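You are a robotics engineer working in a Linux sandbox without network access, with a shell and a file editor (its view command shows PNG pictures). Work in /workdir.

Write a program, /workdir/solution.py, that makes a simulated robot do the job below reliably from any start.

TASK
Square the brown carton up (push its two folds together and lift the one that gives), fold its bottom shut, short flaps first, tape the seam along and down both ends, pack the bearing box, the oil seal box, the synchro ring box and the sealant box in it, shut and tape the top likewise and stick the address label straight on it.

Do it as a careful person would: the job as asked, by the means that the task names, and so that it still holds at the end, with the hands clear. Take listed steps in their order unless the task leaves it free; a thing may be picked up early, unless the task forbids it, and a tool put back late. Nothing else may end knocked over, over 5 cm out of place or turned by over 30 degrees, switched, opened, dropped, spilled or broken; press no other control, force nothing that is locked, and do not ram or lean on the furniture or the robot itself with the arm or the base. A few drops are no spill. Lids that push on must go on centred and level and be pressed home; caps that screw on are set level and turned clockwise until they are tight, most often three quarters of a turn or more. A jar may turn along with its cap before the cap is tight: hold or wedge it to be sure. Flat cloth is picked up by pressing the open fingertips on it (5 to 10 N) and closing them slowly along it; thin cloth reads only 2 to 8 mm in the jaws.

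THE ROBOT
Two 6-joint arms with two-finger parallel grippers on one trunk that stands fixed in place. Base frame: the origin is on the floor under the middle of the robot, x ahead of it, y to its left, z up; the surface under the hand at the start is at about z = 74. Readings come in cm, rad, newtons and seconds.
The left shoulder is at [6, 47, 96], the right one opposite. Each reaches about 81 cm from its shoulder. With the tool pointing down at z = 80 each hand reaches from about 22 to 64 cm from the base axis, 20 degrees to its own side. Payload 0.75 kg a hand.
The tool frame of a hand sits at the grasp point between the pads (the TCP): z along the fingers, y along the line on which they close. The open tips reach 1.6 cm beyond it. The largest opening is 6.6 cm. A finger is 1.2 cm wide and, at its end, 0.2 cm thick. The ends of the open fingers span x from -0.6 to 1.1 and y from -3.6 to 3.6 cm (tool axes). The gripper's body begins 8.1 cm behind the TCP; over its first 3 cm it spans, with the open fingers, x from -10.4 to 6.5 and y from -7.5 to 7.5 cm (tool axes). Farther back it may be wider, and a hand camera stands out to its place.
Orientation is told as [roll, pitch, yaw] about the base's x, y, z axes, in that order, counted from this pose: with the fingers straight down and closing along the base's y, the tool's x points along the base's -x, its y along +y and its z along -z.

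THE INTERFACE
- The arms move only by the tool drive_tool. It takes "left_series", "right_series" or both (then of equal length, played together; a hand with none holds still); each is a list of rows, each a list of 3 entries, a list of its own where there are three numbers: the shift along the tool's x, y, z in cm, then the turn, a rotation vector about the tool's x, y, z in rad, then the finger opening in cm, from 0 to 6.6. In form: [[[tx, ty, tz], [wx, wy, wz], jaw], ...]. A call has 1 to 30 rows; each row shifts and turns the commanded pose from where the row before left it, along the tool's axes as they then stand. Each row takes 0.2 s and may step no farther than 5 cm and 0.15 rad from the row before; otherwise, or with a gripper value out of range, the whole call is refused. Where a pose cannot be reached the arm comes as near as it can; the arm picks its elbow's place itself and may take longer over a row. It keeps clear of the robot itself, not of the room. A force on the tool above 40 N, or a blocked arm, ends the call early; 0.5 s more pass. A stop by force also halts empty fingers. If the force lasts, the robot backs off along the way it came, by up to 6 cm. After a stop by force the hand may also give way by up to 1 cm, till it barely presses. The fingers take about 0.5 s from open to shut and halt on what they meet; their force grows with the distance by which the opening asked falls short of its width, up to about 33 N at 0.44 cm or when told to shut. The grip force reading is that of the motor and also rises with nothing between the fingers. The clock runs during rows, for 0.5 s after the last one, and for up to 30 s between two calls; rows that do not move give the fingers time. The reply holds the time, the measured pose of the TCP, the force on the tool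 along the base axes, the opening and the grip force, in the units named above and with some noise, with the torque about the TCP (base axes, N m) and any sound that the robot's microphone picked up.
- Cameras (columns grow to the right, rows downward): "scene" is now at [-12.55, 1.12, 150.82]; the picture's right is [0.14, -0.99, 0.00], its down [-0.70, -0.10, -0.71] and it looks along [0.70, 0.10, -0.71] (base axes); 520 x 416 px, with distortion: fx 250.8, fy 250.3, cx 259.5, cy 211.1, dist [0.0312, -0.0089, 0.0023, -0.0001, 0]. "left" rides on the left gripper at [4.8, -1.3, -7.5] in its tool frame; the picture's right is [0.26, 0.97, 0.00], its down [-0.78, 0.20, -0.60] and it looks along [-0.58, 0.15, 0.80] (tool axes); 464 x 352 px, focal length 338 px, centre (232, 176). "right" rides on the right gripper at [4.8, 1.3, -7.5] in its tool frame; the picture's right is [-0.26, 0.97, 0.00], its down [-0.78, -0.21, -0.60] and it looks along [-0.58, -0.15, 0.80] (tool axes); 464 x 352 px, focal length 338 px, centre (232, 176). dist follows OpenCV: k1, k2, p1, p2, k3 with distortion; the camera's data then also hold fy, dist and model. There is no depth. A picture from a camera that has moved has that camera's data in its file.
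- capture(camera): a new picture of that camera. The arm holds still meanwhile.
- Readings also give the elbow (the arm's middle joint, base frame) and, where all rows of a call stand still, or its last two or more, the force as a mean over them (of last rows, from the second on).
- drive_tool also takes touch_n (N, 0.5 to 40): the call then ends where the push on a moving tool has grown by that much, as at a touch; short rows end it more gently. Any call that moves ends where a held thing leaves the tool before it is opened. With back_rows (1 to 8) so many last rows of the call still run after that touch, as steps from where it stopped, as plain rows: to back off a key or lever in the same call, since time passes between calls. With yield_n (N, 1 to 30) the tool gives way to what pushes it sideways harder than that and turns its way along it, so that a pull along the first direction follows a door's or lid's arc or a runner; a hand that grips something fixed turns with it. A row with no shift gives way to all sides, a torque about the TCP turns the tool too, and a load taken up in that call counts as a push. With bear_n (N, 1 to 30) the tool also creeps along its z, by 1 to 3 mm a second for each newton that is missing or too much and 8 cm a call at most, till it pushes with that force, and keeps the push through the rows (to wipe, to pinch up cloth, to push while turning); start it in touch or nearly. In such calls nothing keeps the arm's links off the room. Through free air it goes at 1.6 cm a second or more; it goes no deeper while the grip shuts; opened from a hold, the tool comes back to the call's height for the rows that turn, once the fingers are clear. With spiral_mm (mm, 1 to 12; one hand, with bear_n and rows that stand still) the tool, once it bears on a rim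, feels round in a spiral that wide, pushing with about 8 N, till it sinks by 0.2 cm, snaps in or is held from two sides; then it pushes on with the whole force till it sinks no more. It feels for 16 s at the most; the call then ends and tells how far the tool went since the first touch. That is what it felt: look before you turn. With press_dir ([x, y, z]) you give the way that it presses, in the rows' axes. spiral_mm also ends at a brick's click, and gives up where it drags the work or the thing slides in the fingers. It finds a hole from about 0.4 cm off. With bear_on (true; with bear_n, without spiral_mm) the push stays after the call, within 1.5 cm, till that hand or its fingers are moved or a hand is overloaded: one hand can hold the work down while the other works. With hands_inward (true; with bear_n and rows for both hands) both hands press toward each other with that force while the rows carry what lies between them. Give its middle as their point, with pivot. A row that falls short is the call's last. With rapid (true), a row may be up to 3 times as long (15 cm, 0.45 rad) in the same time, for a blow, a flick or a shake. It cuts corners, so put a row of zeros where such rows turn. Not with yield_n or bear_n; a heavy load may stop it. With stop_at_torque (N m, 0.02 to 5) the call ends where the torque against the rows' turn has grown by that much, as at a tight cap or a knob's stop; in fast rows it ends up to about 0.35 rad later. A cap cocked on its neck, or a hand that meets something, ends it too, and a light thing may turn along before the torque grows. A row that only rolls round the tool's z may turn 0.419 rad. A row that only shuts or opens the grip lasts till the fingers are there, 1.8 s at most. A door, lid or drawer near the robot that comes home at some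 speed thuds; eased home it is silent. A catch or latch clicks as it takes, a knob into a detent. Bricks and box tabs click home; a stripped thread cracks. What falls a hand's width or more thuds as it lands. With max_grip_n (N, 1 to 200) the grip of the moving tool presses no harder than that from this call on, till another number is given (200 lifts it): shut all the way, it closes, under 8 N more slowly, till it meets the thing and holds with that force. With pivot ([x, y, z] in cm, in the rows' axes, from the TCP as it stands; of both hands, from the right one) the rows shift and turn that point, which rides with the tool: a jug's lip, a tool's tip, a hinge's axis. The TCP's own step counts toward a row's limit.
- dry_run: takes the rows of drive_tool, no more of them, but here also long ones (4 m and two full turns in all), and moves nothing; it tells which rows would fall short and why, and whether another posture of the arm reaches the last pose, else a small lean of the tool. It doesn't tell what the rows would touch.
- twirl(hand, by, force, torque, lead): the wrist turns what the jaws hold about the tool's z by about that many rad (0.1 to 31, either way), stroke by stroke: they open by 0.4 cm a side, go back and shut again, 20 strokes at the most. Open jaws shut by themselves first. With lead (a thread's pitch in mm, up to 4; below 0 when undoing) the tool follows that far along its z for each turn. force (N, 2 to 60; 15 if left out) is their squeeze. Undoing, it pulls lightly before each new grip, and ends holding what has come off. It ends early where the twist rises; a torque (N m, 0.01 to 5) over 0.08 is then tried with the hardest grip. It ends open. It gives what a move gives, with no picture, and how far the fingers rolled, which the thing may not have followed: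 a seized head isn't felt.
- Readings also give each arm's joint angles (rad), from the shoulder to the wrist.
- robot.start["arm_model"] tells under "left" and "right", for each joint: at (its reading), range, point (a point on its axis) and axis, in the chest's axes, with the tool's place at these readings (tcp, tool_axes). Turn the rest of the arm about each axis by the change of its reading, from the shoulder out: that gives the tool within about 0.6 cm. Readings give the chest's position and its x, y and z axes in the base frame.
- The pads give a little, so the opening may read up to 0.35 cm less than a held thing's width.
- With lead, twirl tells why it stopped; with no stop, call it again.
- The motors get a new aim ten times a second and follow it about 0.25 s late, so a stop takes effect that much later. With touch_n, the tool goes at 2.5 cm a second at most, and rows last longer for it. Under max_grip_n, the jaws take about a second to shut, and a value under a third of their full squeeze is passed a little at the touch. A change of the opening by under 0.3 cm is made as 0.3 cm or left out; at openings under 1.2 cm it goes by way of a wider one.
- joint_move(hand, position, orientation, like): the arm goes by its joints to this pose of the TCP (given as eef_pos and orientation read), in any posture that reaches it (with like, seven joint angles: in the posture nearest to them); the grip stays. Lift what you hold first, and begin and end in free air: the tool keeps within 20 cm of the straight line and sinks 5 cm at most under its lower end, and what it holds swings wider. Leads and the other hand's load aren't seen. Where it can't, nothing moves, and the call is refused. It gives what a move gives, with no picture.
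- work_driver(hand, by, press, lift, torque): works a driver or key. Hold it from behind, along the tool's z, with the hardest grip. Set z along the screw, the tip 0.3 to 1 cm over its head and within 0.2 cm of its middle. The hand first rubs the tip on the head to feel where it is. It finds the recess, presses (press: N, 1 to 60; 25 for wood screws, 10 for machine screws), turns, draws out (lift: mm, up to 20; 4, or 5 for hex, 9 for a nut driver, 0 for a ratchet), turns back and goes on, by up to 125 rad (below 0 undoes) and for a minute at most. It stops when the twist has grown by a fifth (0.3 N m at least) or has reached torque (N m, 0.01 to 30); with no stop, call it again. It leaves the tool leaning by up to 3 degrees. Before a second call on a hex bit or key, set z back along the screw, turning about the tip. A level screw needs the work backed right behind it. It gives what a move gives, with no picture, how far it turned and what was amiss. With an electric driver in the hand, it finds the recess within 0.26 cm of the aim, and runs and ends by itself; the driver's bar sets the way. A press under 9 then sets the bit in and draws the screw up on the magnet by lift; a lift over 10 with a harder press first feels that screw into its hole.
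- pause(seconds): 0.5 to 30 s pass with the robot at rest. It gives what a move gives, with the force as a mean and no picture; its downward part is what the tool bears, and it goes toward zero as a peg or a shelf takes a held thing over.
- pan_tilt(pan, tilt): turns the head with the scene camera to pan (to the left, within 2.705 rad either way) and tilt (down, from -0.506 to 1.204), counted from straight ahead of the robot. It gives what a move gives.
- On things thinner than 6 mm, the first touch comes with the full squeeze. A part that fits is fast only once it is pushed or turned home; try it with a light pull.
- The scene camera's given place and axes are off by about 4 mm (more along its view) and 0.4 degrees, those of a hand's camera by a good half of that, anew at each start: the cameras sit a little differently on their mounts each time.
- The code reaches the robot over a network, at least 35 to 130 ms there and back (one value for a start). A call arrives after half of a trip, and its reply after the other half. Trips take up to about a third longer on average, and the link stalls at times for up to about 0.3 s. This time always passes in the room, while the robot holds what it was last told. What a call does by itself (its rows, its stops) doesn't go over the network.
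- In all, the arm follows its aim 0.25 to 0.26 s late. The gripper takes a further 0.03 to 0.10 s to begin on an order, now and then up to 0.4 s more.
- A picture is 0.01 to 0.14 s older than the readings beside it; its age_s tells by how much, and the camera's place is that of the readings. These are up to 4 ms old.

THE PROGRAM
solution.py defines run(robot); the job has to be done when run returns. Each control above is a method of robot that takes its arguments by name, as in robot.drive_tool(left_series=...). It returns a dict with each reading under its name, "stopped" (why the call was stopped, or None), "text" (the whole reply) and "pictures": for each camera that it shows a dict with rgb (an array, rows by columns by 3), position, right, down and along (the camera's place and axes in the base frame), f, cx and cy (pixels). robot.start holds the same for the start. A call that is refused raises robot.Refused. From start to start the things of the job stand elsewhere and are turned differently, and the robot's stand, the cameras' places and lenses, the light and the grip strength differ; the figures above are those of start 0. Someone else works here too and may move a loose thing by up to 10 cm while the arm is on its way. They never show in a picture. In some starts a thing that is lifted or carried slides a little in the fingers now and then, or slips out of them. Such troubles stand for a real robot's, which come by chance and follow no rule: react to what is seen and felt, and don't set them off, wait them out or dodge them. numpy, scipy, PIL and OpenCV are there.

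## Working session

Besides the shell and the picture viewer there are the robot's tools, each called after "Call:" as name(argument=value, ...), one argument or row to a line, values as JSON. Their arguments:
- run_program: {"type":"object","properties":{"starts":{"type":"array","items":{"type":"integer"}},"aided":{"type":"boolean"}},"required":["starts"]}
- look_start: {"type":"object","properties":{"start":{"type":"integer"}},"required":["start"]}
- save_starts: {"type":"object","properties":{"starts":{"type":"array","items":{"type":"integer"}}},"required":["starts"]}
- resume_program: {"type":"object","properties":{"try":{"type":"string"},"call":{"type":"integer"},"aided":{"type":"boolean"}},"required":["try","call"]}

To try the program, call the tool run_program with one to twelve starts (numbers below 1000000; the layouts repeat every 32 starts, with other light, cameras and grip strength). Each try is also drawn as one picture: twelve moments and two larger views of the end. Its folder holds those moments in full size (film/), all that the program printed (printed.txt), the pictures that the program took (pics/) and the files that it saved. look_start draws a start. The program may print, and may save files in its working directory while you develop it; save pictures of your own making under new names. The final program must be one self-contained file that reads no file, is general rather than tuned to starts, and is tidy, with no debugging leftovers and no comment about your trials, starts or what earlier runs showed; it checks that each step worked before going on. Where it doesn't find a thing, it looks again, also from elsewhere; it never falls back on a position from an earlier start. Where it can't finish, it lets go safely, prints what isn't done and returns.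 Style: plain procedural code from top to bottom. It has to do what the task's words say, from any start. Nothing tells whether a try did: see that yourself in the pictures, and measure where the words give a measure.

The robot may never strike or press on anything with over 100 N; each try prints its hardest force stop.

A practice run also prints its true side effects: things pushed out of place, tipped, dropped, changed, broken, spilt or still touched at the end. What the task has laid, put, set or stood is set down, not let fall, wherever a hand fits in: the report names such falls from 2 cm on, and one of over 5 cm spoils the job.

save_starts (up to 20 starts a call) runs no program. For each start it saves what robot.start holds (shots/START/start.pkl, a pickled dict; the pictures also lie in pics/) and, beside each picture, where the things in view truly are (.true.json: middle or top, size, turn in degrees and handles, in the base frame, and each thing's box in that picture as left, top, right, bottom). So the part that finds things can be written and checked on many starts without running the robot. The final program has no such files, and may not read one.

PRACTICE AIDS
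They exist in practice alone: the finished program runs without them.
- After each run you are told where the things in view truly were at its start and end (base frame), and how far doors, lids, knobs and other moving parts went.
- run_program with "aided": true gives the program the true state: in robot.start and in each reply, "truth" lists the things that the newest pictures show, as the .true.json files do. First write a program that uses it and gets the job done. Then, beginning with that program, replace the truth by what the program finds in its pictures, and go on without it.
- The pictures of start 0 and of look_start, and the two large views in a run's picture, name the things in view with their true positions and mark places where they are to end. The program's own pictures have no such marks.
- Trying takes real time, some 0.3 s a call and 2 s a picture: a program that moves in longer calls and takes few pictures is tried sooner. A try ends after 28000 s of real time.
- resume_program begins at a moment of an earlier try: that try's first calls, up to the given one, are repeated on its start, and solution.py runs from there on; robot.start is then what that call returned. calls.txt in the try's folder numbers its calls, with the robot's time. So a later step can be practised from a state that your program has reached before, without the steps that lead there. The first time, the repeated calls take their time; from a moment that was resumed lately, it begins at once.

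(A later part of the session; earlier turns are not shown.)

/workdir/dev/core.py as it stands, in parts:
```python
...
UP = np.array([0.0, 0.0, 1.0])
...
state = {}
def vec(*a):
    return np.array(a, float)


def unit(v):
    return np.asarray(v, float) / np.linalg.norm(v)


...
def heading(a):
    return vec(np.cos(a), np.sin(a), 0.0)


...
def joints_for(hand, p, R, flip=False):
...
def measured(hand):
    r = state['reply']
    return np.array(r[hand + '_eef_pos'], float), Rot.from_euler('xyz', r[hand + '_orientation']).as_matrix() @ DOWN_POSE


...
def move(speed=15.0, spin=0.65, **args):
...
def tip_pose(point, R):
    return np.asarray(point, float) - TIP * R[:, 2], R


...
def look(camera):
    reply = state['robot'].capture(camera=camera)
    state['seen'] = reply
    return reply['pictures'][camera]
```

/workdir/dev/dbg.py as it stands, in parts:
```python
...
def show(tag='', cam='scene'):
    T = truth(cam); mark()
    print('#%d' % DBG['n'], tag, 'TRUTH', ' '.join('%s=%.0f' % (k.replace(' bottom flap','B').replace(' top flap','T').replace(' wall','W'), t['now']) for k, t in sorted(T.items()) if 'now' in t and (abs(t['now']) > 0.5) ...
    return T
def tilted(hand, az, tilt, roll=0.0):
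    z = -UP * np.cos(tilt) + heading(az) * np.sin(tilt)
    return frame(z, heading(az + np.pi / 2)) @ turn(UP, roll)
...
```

View /workdir/pics/a.png

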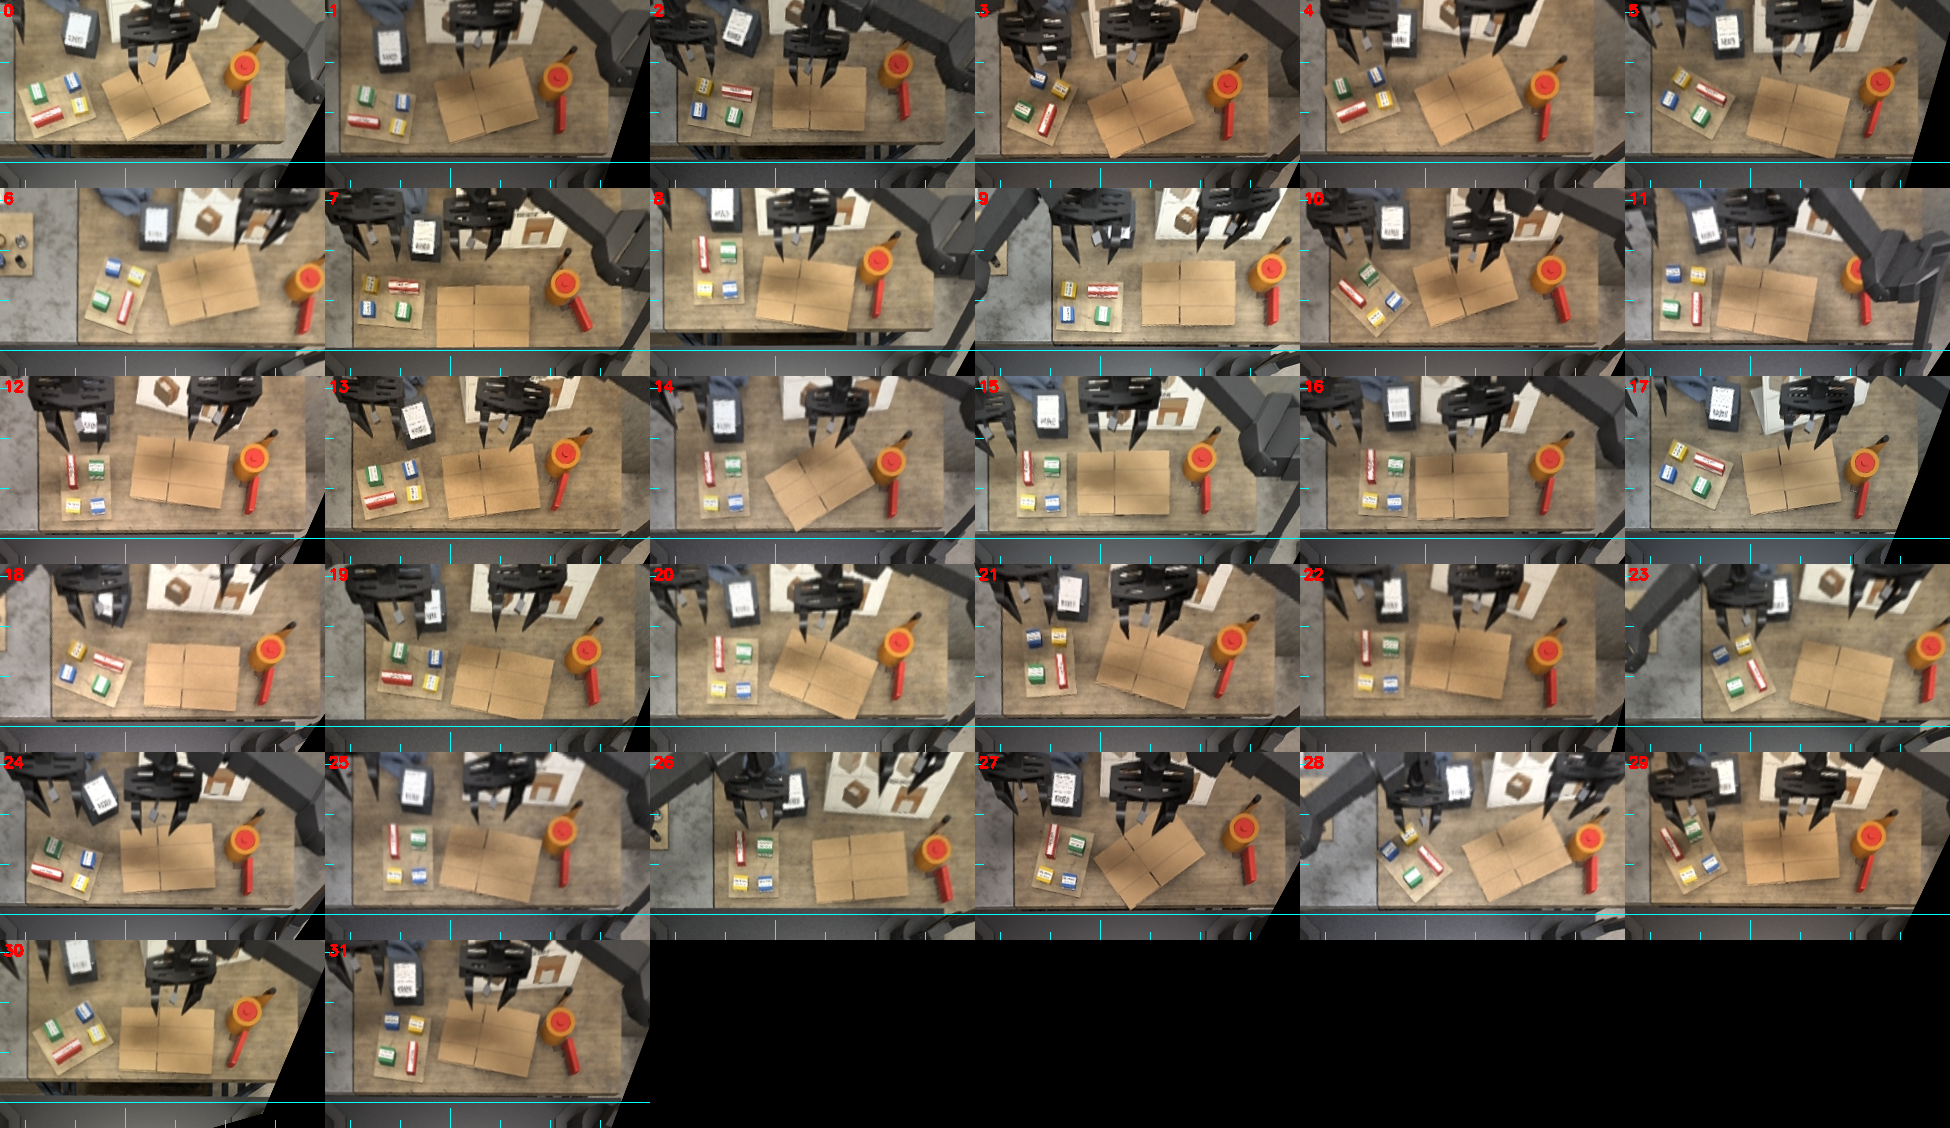

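```bash
cd /workdir; ls; ls dev runs; cat dev/core.py; cat dev/dbg.py; cat dev/mk.sh; cat dev/cam.py; cat dev/mont.py
```

```text
dev
pics
runs
shots
solution.py
start0
dev:
base0.py
cam.py
core.py
dbg.py
mk.sh
mont.py

runs:
003_start0
004_start0
005_start15
006_start15
007_start15
008_start15
009_start15
010_start8
011_start15
012_start8
013_start8
import numpy as np
import cv2
from scipy.spatial.transform import Rotation as Rot

TABLE = 74.0
UP = np.array([0.0, 0.0, 1.0])
TIP = 1.6
DOWN_POSE = np.diag([-1.0, 1.0, -1.0])
HANDS = ('left', 'right')
SHOULDER = {'left': np.array([6.0, 47.0, 96.0]), 'right': np.array([6.0, -47.0, 96.0])}
UPPER, FORE, HAND, ELBOW_KINK = 30.59, 30.0, 20.0, 0.196

state = {}


def vec(*a):
    return np.array(a, float)


def unit(v):
    return np.asarray(v, float) / np.linalg.norm(v)


def turn(axis, angle):
    return Rot.from_rotvec(unit(axis) * angle).as_matrix()


def rotvec(R):
    return Rot.from_matrix(R).as_rotvec()


def heading(a):
    return vec(np.cos(a), np.sin(a), 0.0)


def wrap(a, period=2 * np.pi):
    return (a + period / 2) % period - period / 2


def frame(z, y):
    z = unit(z)
    y = unit(y - z * (np.asarray(y) @ z))
    return np.stack([np.cross(y, z), y, z], 1)


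def joints_for(hand, p, R, flip=False):
    w = np.asarray(p) - HAND * R[:, 2] - SHOULDER[hand]
    d = np.linalg.norm(w)
    c = (d * d - UPPER ** 2 - FORE ** 2) / (2 * UPPER * FORE)
    bend = np.arccos(np.clip(c, -1, 1))
    a1 = np.arctan2(w[1], w[0])
    lean = np.arctan2(np.hypot(w[0], w[1]), w[2]) - np.arctan2(FORE * np.sin(bend), UPPER + FORE * np.cos(bend))
    F = turn(UP, a1) @ turn([0, 1, 0], lean + bend)
    M = F.T @ R
    q6 = np.arccos(np.clip(M[2, 2], -1, 1))
    q5, q7 = np.arctan2(M[1, 2], M[0, 2]), np.arctan2(M[2, 1], -M[2, 0])
    if flip:
        q5, q6, q7 = wrap(q5 + np.pi), -q6, wrap(q7 + np.pi)
    return vec(a1, lean - ELBOW_KINK, bend + ELBOW_KINK, q5, q6, q7, d)


def slack(hand, p, R, flip=False):
    q = joints_for(hand, p, R, flip)
    return min((59.6 - q[6]) / 10, 1.2 - q[1], 3.0 - abs(q[3]), 2.15 - q[4], q[4] + 1.8, 3.0 - abs(q[5]))


def note(reply):
    state['reply'] = reply
    return reply


def measured(hand):
    r = state['reply']
    return np.array(r[hand + '_eef_pos'], float), Rot.from_euler('xyz', r[hand + '_orientation']).as_matrix() @ DOWN_POSE


def force(hand):
    r = state['reply']
    return np.array(r.get(hand + '_mean force', r[hand + '_contact_force']), float)


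def gap(hand):
    return state['reply'][hand + '_finger_gap']


def begin(robot):
    state['robot'] = robot
    note(robot.start)
    state['aim'] = {h: measured(h) for h in HANDS}
    state['jaw'] = {h: gap(h) for h in HANDS}


def drive(poses, **options):
    count = max(len(v) for v in poses.values())
    reply = None
    for first in range(0, count, 30):
        series = {}
        for h, path in poses.items():
            p, R = state['aim'][h]
            rows = []
            for i in range(first, min(count, first + 30)):
                p1, R1, jaw = path[min(i, len(path) - 1)]
                jaw = state['jaw'][h] if jaw is None else float(np.clip(jaw, 0, 6.6))
                rows.append([(R.T @ (p1 - p)).tolist(), rotvec(R.T @ R1).tolist(), jaw])
                p, R, state['jaw'][h] = p1, R1, jaw
            series[h + '_series'] = rows
            state['aim'][h] = (p, R)
        reply = note(state['robot'].drive_tool(**series, **options))
        if 'out of reach' in reply['text']:
            print('OUT OF REACH', [l for l in reply['text'].split('\n') if 'out of reach' in l])
        if reply['stopped']:
            state['aim'] = {h: measured(h) for h in HANDS}
            break
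    return reply['stopped']


def line(a, b, n):
    w = rotvec(a[1].T @ b[1])
    return [(a[0] + (b[0] - a[0]) * k / n, a[1] @ Rot.from_rotvec(w * k / n).as_matrix(), b[2]) for k in range(1, n + 1)]


def move(speed=15.0, spin=0.65, **args):
    goals = {h: args.pop(h) for h in HANDS if h in args}
    goals = {h: [g] if isinstance(g, tuple) else g for h, g in goals.items()}
    last = {h: state['aim'][h] for h in goals}
    poses = {h: [] for h in goals}
    for i in range(max(len(g) for g in goals.values())):
        to = {}
        for h, g in goals.items():
            g = g[min(i, len(g) - 1)]
            to[h] = (last[h][0] if g[0] is None else np.asarray(g[0], float),
                     last[h][1] if len(g) < 2 or g[1] is None else g[1], g[2] if len(g) > 2 else None)
        n = max(max(np.linalg.norm(to[h][0] - last[h][0]) / (0.2 * speed),
                    np.linalg.norm(rotvec(last[h][1].T @ to[h][1])) / (0.2 * spin)) for h in goals)
        for h in goals:
            poses[h] += line(last[h], to[h], max(1, int(np.ceil(n - 1e-6))))
        last = to
    return drive(poses, **args)


def jaws(hand, opening, rows=3, **options):
    return drive({hand: [state['aim'][hand] + (opening,)] * rows}, **options)


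def tip_pose(point, R):
    return np.asarray(point, float) - TIP * R[:, 2], R


def tip(hand):
    p, R = measured(hand)
    return p + TIP * R[:, 2]


def look(camera):
    reply = state['robot'].capture(camera=camera)
    state['seen'] = reply
    return reply['pictures'][camera]

np.set_printoptions(precision=2, suppress=True, linewidth=190)
import pickle, copy, glob, os
DBG = {'n': 0, 'log': {}, 'calls': []}
class Proxy:
    def __init__(s, r): s.r = r; s.start = r.start; s.Refused = r.Refused
    def __getattr__(s, name):
        f = getattr(s.r, name)
        def g(**k):
            snap()
            out = f(**k); DBG['n'] += 1
            DBG['calls'].append((DBG['n'], name, copy.deepcopy(state.get('aim')), {a: b for a, b in k.items() if 'series' not in a}, {a: b for a, b in out.items() if a != 'pictures'}))
            return out
        return g
def snap(force=False):
    pass
def mark(tag=''):
    DBG['log'][DBG['n']] = copy.deepcopy({k: v for k, v in state.items() if k not in ('robot', 'seen')})
    if tag: print('MARK', tag, 'call', DBG['n'])
def rep(tag, *hands):
    r = state['reply']; mark()
    for h in hands or HANDS:
        p, R = measured(h); a, Ra = state['aim'][h]
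        print('#%d %s %s tip' % (DBG['n'], tag, h[0]), tip(h).round(1), 'err', (p - a).round(1), np.degrees(rotvec(R @ Ra.T)).round(0), 'F', force(h).round(0), 'gap', gap(h), 'q', np.array(r[h + '_joint angles'])[[3,4,5,6]].round(1), (r['stopped'] or '')[:100])
def truth(cam='scene'):
    look(cam)
    return {t['name'].replace('brown carton ', ''): t for t in state['seen'].get('truth', [])}
def show(tag='', cam='scene'):
    T = truth(cam); mark()
    print('#%d' % DBG['n'], tag, 'TRUTH', ' '.join('%s=%.0f' % (k.replace(' bottom flap','B').replace(' top flap','T').replace(' wall','W'), t['now']) for k, t in sorted(T.items()) if 'now' in t and (abs(t['now']) > 0.5)), [(T[k].get('top', T[k].get('centre')), T[k].get('yaw'), T[k].get('tilt')) for k in ('inside', 'brown carton', 'red tape gun') if k in T])
    return T
def tilted(hand, az, tilt, roll=0.0):
    z = -UP * np.cos(tilt) + heading(az) * np.sin(tilt)
    return frame(z, heading(az + np.pi / 2)) @ turn(UP, roll)
def dev_begin(robot, frm=None, call=None):
    begin(Proxy(robot))
    if frm is not None:
        d = glob.glob('/workdir/runs/%03d_*' % frm)[0]
        log = pickle.load(open(d + '/log.pkl', 'rb'))['log']
        state.update(log[call]); DBG['n'] = call
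        DBG['log'] = {k: v for k, v in log.items() if k <= call}
        if 'left_eef_pos' in robot.start: note(robot.start)
def dev_end():
    mark(); pickle.dump(DBG, open('log.pkl', 'wb'))
def run(robot):
    dev_begin(robot, *FROM)
    try: main(robot)
    finally: dev_end()
FROM = ()
#!/bin/bash
# mk.sh parts... < body   -> solution.py
cd /workdir; { for f in "$@"; do cat dev/$f.py; done; cat; } > solution.py; python3 -m py_compile solution.py && rm -rf __pycache__


def project(pic, points):
    d = np.asarray(points, float) - pic['position']
    z = np.maximum(d @ pic['along'], 1e-3)
    x, y = d @ pic['right'] / z, d @ pic['down'] / z
    if 'dist' in pic:
        k1, k2, p1, p2, k3 = pic['dist']
        r2 = np.minimum(x * x + y * y, 3.0)
        s = 1 + r2 * (k1 + r2 * (k2 + r2 * k3))
        x, y = x * s + 2 * p1 * x * y + p2 * (r2 + 2 * x * x), y * s + p1 * (r2 + 2 * y * y) + 2 * p2 * x * y
    return np.stack([pic['cx'] + pic['f'] * x, pic['cy'] + pic.get('fy', pic['f']) * y], -1)


def plan_view(pic, z, box, step):
    xs, ys = np.arange(box[0], box[1], step), np.arange(box[2], box[3], step)
    grid = np.stack(np.broadcast_arrays(xs[:, None], ys[None, :], z), -1)
    uv = project(pic, grid).astype(np.float32)
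    return cv2.remap(pic['rgb'], uv[..., 0], uv[..., 1], cv2.INTER_LINEAR), grid
import sys,glob
from PIL import Image,ImageDraw
# usage: mont.py cols scale files...   (hand pictures are turned upright with env ROT=1)
import os
cols=int(sys.argv[1]); sc=float(sys.argv[2]); fs=sys.argv[3:]
ims=[]
crop=os.environ.get('CROP')
for f in fs:
    im=Image.open(f).convert('RGB')
    if os.environ.get('ROT') and ('left' in f or 'right' in f): im=im.rotate(180)
    if crop and ('scene' in f or 'film' in f): im=im.crop(tuple(map(int,crop.split(','))))
    s=sc*(float(os.environ.get('SS',1)) if ('scene' in f or 'film' in f) else 1)
    im=im.resize((int(im.width*s),int(im.height*s)),Image.LANCZOS)
    ImageDraw.Draw(im).text((3,3),os.path.basename(f)[:-4],fill=(255,0,255))
    ims.append(im)
w=max(i.width for i in ims);h=max(i.height for i in ims)
rows=(len(ims)+cols-1)//cols
W=Image.new('RGB',(w*min(cols,len(ims)),h*rows))
for k,im in enumerate(ims): W.paste(im,((k%cols)*w,(k//cols)*h))
W.save(os.environ.get('OUT','/workdir/pics/a.png')); print(W.size)
```

View /workdir/start0/pics/000_scene.png

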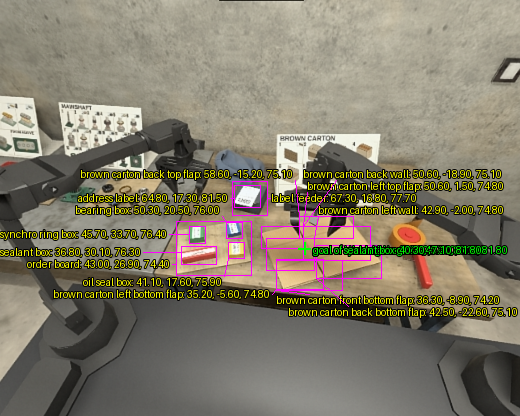

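```bash
cd /workdir; python3 - <<'EOF'
import json,glob
d=json.load(open('shots/8/pics/000_scene.true.json'))
for t in d['things']:
    t=dict(t); t.pop('box',None); t.pop('box_px',None); print(t)
EOF
sed -n '/^FROM = ()/,$p' solution.py; ls runs/013_start8 runs/013_start8/*; cat runs/013_start8/printed.txt | tail -30
```

```text
{'name': 'bearing box', 'centre': [42.8, 17.0, 76.0], 'size': [5.2, 5.2, 2.2], 'yaw': -85.0, 'tilt': 0, 'foot_top_z': [74.9, 77.1]}
{'name': 'brown carton inside', 'top': [39.2, -4.4, 81.8], 'size': [20.8, 13.8], 'yaw': -99.0}
{'name': 'oil seal box', 'centre': [42.8, 26.6, 75.9], 'size': [5.5, 5.5, 2.0], 'yaw': -94.0, 'tilt': 0, 'foot_top_z': [74.9, 76.9]}
{'name': 'synchro ring box', 'centre': [56.8, 17.4, 76.4], 'size': [5.6, 5.6, 3.0], 'yaw': -92.0, 'tilt': 0, 'foot_top_z': [74.9, 77.9]}
{'name': 'sealant box', 'centre': [56.0, 26.9, 76.3], 'size': [11.5, 3.4, 2.8], 'yaw': 3.0, 'tilt': 0, 'foot_top_z': [74.9, 77.7]}
{'name': 'address label', 'centre': [69.5, 18.5, 81.5], 'size': [7.6, 11.4, 0.0], 'yaw': -91.0, 'tilt': 0, 'foot_top_z': [81.4, 81.6]}
{'name': 'brown carton left bottom flap', 'centre': [35.7, -0.3, 74.8], 'handles': [[32.4, -2.2, 74.9]], 'moves': 'turns', 'axis': [-0.15, -0.99, 0.03], 'pivot': [39.5, -0.9, 74.8], 'now': 0.0, 'shut_open': [90.0, 0.0]}
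{'name': 'brown carton front bottom flap', 'centre': [34.8, -3.7, 74.2], 'handles': [[32.4, 0.3, 74.2]], 'moves': 'turns', 'axis': [0.15, 0.99, 0.0], 'pivot': [38.6, -4.3, 74.2], 'now': 0.0, 'shut_open': [90.0, 0.0]}
{'name': 'brown carton left wall', 'centre': [44.1, -1.6, 74.8], 'moves': 'turns', 'axis': [-0.99, 0.15, 0.0], 'pivot': [43.0, -9.0, 74.9], 'now': 2.0, 'shut_open': [90.0, 0.0]}
{'name': 'brown carton back bottom flap', 'centre': [32.6, -18.5, 75.1], 'handles': [[29.1, -21.6, 75.1]], 'moves': 'turns', 'axis': [-0.15, -0.99, 0.0], 'pivot': [36.3, -19.1, 75.1], 'now': 0.0, 'shut_open': [90.0, 0.0]}
{'name': 'brown carton back wall', 'centre': [41.3, -19.9, 75.1], 'moves': 'turns', 'axis': [-0.99, 0.15, 0.0], 'pivot': [39.7, -30.7, 74.9], 'now': 178.0, 'shut_open': [90.0, 0.0]}
{'name': 'brown carton left top flap', 'centre': [52.5, -2.9, 74.8], 'handles': [[55.5, -3.3, 74.8]], 'moves': 'turns', 'axis': [0.15, 0.99, -0.03], 'pivot': [48.8, -2.3, 74.8], 'now': 0.0, 'shut_open': [90.0, 0.0]}
{'name': 'brown carton front top flap', 'centre': [52.4, -6.4, 74.2], 'handles': [[55.3, -6.8, 74.2]], 'moves': 'turns', 'axis': [-0.15, -0.99, 0.0], 'pivot': [48.6, -5.8, 74.2], 'now': 0.0, 'shut_open': [90.0, 0.0]}
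{'name': 'order board', 'centre': [51.2, 22.0, 74.4], 'size': [20.0, 26.0, 0.9], 'yaw': -89.0, 'tilt': 0, 'foot_top_z': [74.0, 74.9]}
{'name': 'brown carton back top flap', 'centre': [50.1, -21.2, 75.1], 'handles': [[53.1, -21.7, 75.1]], 'moves': 'turns', 'axis': [0.15, 0.99, 0.0], 'pivot': [46.3, -20.6, 75.1], 'now': 0.0, 'shut_open': [90.0, 0.0]}
{'name': 'label feeder', 'centre': [72.1, 18.4, 77.7], 'size': [12.0, 11.8, 7.5], 'yaw': -91.0, 'tilt': 0, 'foot_top_z': [74.0, 81.5]}
FROM = ()
FROM=(12,11)
def main(robot):
    a=np.radians(-101); u=heading(a); v=heading(a+np.pi/2)
    c=vec(40.3,-4.8,74)+4.5*v
    A=c-11*u; C=c+26*u
    RR=tilted('right',a+np.pi,0.35)
    Q=lambda d,z: tip_pose(C+d*u-2*v+UP*z,RR)+(4,)
    move(right=[Q(2,0.5),Q(-1.6,0.2)],speed=3); rep('contact','right'); show()
    for d,z in ((-2,2),(-2.4,4),(-3.5,7)):
        move(right=Q(d,z),speed=3); rep('lift','right'); T=show()
runs/013_start8/calls.txt
runs/013_start8/film.png
runs/013_start8/log.pkl
runs/013_start8/printed.txt
runs/013_start8/solution.py

runs/013_start8:
calls.txt
film
film.png
log.pkl
pics
printed.txt
solution.py

runs/013_start8/film:
00_0s.png
01_6s.png
02_6s.png
03_11s.png
04_13s.png
05_15s.png
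06_15s.png
07_16s.png
08_18s.png
09_20s.png
10_20s.png
11_20s.png

runs/013_start8/pics:
014_scene.json
014_scene.png
016_scene.json
016_scene.png
018_scene.json
018_scene.png
020_scene.json
020_scene.png
022_scene.json
022_scene.png
#12 contact r tip [ 38.  -30.8  74.3] err [-0.1 -1.5  0.1] [-0.  1. -1.] F [ -9. -11.  10.] gap 4.0 q [ 2.2  0.7  0.5 -1.7] 
#13  TRUTH backW=178 leftW=2 [([40.6, -4.6, 81.9], -100.0, None), ([47.3, -39.2, 76.9], -7.0, 0)]
#14 lift r tip [ 37.9 -30.7  74.9] err [-0.2 -1.8 -1.1] [-1.  1. -1.] F [  2.  -9. -10.] gap 3.98 q [ 2.2  0.7  0.5 -1.6] 
#15  TRUTH backW=178 frontB=-2 leftB=2 leftW=2 [([40.3, -4.5, 82.4], -99.0, None), ([47.3, -39.2, 76.9], -7.0, 0)]
#16 lift r tip [ 38.1 -30.5  76.7] err [-0.1 -2.  -1.2] [-2.  1.  0.] F [  2.  -9. -13.] gap 3.98 q [ 2.2  0.6  0.5 -1.6] 
#17  TRUTH backW=178 frontB=-8 leftB=8 leftW=2 [([39.7, -4.2, 83.8], -98.0, None), ([47.3, -39.2, 76.9], -7.0, 0)]
#18 lift r tip [ 37.7 -27.6  80.2] err [-0.7 -0.3 -0.8] [-1.  1.  1.] F [-1.  1. -7.] gap 4.0 q [ 2.2  0.5  0.6 -1.4] 
#19  TRUTH backW=178 leftT=1 leftW=2 [([41.9, -1.7, 81.9], -96.0, None), ([47.3, -39.2, 76.9], -7.0, 0)]
```

```bash
cd /workdir; python3 - <<'EOF'
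import json,glob,numpy as np,cv2
W=np.full((4*330,8*250*1,3),255,np.uint8)
def H(a): return np.array([np.cos(a),np.sin(a)])
ims=[]
for s in range(32):
    im=np.full((200,300,3),255,np.uint8)
    P=lambda p:(int(130-p[1]*2),int(190-p[0]*2))
    T={t['name']:t for t in json.load(open(f'shots/{s}/pics/000_scene.true.json'))['things']}
    def rect(c,sz,yaw,col):
        u=H(np.radians(yaw));v=H(np.radians(yaw+90));c=np.array(c[:2])
        cv2.polylines(im,[np.array([P(c+a*u*sz[0]/2+b*v*sz[1]/2) for a,b in((1,1),(1,-1),(-1,-1),(-1,1))])],True,col,1,cv2.LINE_AA)
    for n,t in T.items():
        if n=='brown carton inside':
            u=H(np.radians(t['yaw']));v=H(np.radians(t['yaw']+90));c=np.array(t['top'][:2])+4.5*v+7.5*u
            rect(c,(37,25.2),t['yaw'],(0,100,200))
        elif 'size' in t and 'centre' in t: rect(t['centre'],t['size'],t['yaw'],(0,0,255) if 'gun' in n else (0,0,0))
    for sy in (47,-47):
        cv2.circle(im,P((6,sy)),int(59*2),(200,200,200),1); cv2.circle(im,P((6,sy)),int(75*2),(230,200,200),1); cv2.circle(im,P((6,sy)),3,(0,0,0),-1)
    cv2.putText(im,str(s),(3,14),0,.5,(0,0,0))
    cv2.rectangle(im,(0,0),(299,199),(0,0,0))
    ims.append(im)
ims+= [ims[0]*0]*3
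cv2.imwrite('pics/a.png',np.vstack([np.hstack(ims[r*5:r*5+5]) for r in range(7)]))
EOF
```

```text
(no output)
```

View /workdir/pics/a.png

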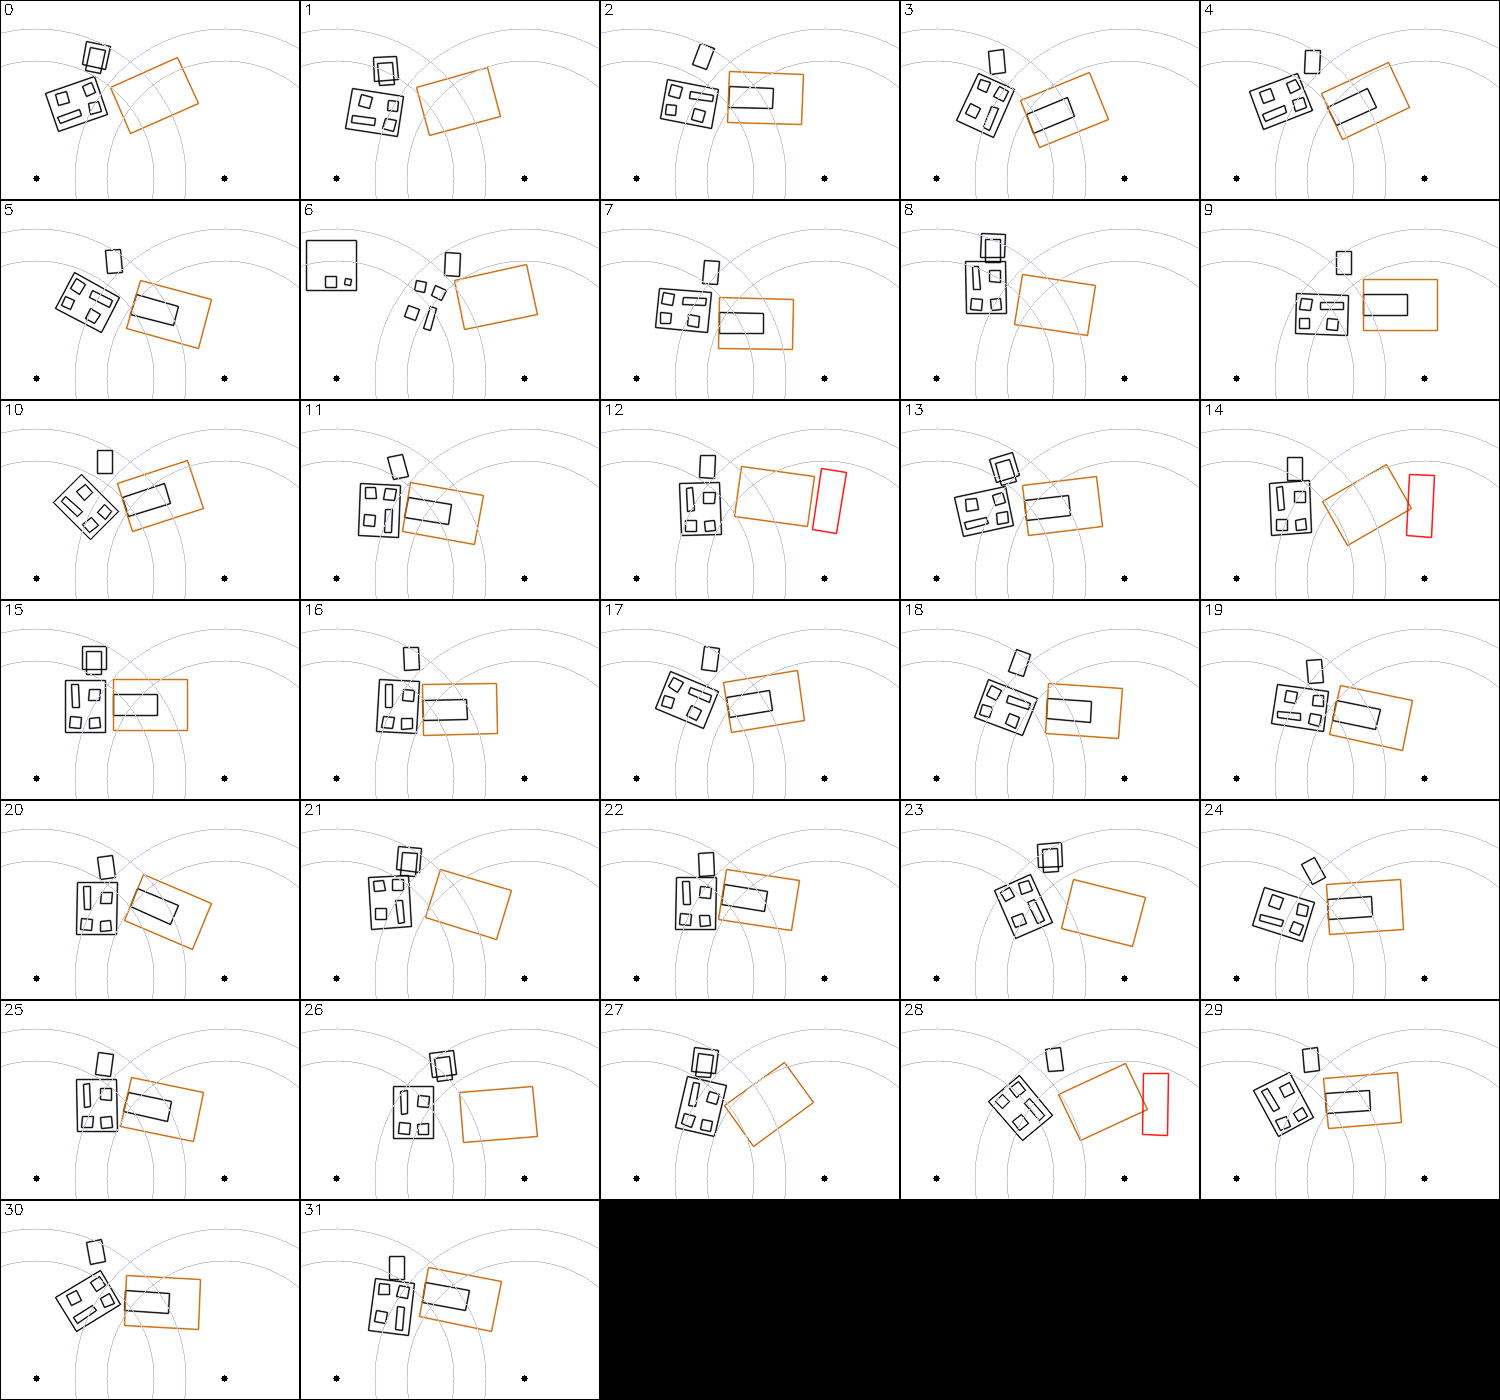

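```bash
cd /workdir; cat >> dev/dbg.py <<'EOF'
def settle(hand, p, R, rounds=2, tol=0.25):
    for _ in range(rounds):
        m, Rm = measured(hand)
        if np.linalg.norm(m - p) < tol: break
        a, Ra = state['aim'][hand]
        move(**{hand: (a + (p - m), Ra)}, speed=5)
def touch(hand, d, dist, n=5):
    a, Ra = state['aim'][hand]
    s = move(**{hand: (a + unit(d) * dist, Ra)}, speed=2.5, touch_n=n)
    return s
def nudge(hand, d, speed=4, **k):
    a, Ra = state['aim'][hand]
    return move(**{hand: (a + np.asarray(d, float), Ra)}, speed=speed, **k)
def flat_carton(T):
    t = T['inside']; a = np.radians(t['yaw']); u = heading(a); v = heading(a + np.pi / 2)
    c = vec(t['top'][0], t['top'][1], 74) + 4.5 * v
    return a, u, v, c - 11 * u
EOF
dev/mk.sh core dbg <<'EOF'
def main(robot):
    T={t['name'].replace('brown carton ',''):t for t in robot.start['truth']}
    a,u,v,A=flat_carton(T); state['geo']=(a,u,v,A)
    P=lambda s,w,z: A+s*u+w*v+z*UP
    RL=tilted('left',a,0.3)
    RR=tilted('right',a+np.pi/2,0.9,np.pi/2)
    print(joints_for('right',*tip_pose(P(32,-14,3),RR)), joints_for('right',*tip_pose(P(32,-14,3),tilted('right',a+np.pi/2,0.9,-np.pi/2))))
    print(joints_for('right',*tip_pose(P(32,-14,3),tilted('right',a+np.pi/2,0.6,0))))
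    print(tip_pose(P(32,-14,3),RR)[0]-20*RR[:,2])
    show()
    robot.pan_tilt(pan=-0.6,tilt=1.1); look('scene')
    robot.pan_tilt(pan=0.0,tilt=1.2); look('scene')
EOF
```

```text
(no output)
```

Call:
run_program(
  starts=[8],
  aided=true,
)

```text
start 8: the program ran to its end; ended at 3 s after 5 calls; force stops 0; side effects: none; picture: runs/014_start8/film.png
truly, at the start (base frame, cm): bearing box middle [42.8, 17.0, 76.0], turned -85.0 degrees; brown carton inside top [39.2, -4.4, 81.8], turned -99.0 degrees; oil seal box middle [42.8, 26.6, 75.9], turned -94.0 degrees; synchro ring box middle [56.8, 17.4, 76.4], turned -92.0 degrees; sealant box middle [56.0, 26.9, 76.3], turned 3.0 degrees; address label middle [69.5, 18.5, 81.5], turned -91.0 degrees; brown carton left bottom flap middle [35.7, -0.3, 74.8], turned to 0.0 degrees (shut 90.0, open 0.0); brown carton front bottom flap middle [34.8, -3.7, 74.2], turned to 0.0 degrees (shut 90.0, open 0.0); brown carton left wall middle [44.1, -1.6, 74.8], turned to 2.0 degrees (shut 90.0, open 0.0); brown carton back bottom flap middle [32.6, -18.5, 75.1], turned to 0.0 degrees (shut 90.0, open 0.0); brown carton back wall middle [41.3, -19.9, 75.1], turned to 178.0 degrees (shut 90.0, open 0.0); brown carton left top flap middle [52.5, -2.9, 74.8], turned to 0.0 degrees (shut 90.0, open 0.0); brown carton front top flap middle [52.4, -6.4, 74.2], turned to 0.0 degrees (shut 90.0, open 0.0); order board middle [51.2, 22.0, 74.4], turned -89.0 degrees; brown carton back top flap middle [50.1, -21.2, 75.1], turned to 0.0 degrees (shut 90.0, open 0.0); label feeder middle [72.1, 18.4, 77.7], turned -91.0 degrees
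truly, at the end (base frame, cm): bearing box middle [42.8, 17.0, 76.0], turned -85.0 degrees; brown carton inside top [39.2, -4.4, 81.8], turned -99.0 degrees; oil seal box middle [42.8, 26.6, 75.9], turned -94.0 degrees; synchro ring box middle [56.8, 17.4, 76.4], turned -92.0 degrees; sealant box middle [56.0, 26.9, 76.3], turned 3.0 degrees; address label middle [69.5, 18.5, 81.5], turned -91.0 degrees; brown carton left bottom flap middle [35.7, -0.3, 74.8], turned to 0.0 degrees (shut 90.0, open 0.0); brown carton front bottom flap middle [34.8, -3.7, 74.2], turned to 0.0 degrees (shut 90.0, open 0.0); brown carton left wall middle [44.1, -1.6, 74.8], turned to 2.0 degrees (shut 90.0, open 0.0); brown carton back bottom flap middle [32.6, -18.5, 75.1], turned to 0.0 degrees (shut 90.0, open 0.0); brown carton back wall middle [41.3, -19.9, 75.1], turned to 178.0 degrees (shut 90.0, open 0.0); brown carton left top flap middle [52.5, -2.9, 74.8], turned to 0.0 degrees (shut 90.0, open 0.0); brown carton front top flap middle [52.4, -6.4, 74.2], turned to 0.0 degrees (shut 90.0, open 0.0); order board middle [51.2, 22.0, 74.4], turned -89.0 degrees; brown carton back top flap middle [50.1, -21.2, 75.1], turned to 0.0 degrees (shut 90.0, open 0.0); label feeder middle [72.1, 18.4, 77.7], turned -91.0 degrees
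truly, parts that move: brown carton left bottom flap turns from 90 (shut) to 0 (open) degrees: 0 at the start, 0 to 0 on the way, 0 at the end; brown carton front bottom flap turns from 90 (shut) to 0 (open) degrees: 0 at the start, 0 to 0 on the way, 0 at the end; brown carton left wall turns from 90 (shut) to 0 (open) degrees: 2 at the start, 2 to 2 on the way, 2 at the end; brown carton back bottom flap turns from 90 (shut) to 0 (open) degrees: 0 at the start, 0 to 0 on the way, 0 at the end; brown carton back wall turns from 90 (shut) to 0 (open) degrees: 178 at the start, 178 to 178 on the way, 178 at the end; brown carton left top flap turns from 90 (shut) to 0 (open) degrees: 0 at the start, 0 to 0 on the way, 0 at the end; brown carton front top flap turns from 90 (shut) to 0 (open) degrees: 0 at the start, 0 to 0 on the way, 0 at the end; brown carton back top flap turns from 90 (shut) to 0 (open) degrees: 0 at the start, 0 to 0 on the way, 0 at the end
[ 1.42  0.49  2.42 -1.38  0.92 -1.86 26.86] [ 1.42  0.49  2.42 -1.38  0.92  1.28 26.86]
[ 1.25  0.32  2.43 -1.18  0.65  2.47 26.67]
[  9.82 -21.01  90.43]
#1  TRUTH backW=178 leftW=2 [([39.2, -4.4, 81.8], -99.0, None)]
```

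```bash
cd /workdir; ls runs/014_start8/pics; python3 dev/mont.py 3 1.0 runs/014_start8/pics/*scene.png
```

```text
000_left.json
000_left.png
000_right.json
000_right.png
000_scene.json
000_scene.png
001_scene.json
001_scene.png
003_scene.json
003_scene.png
005_scene.json
005_scene.png
(1560, 832)
```

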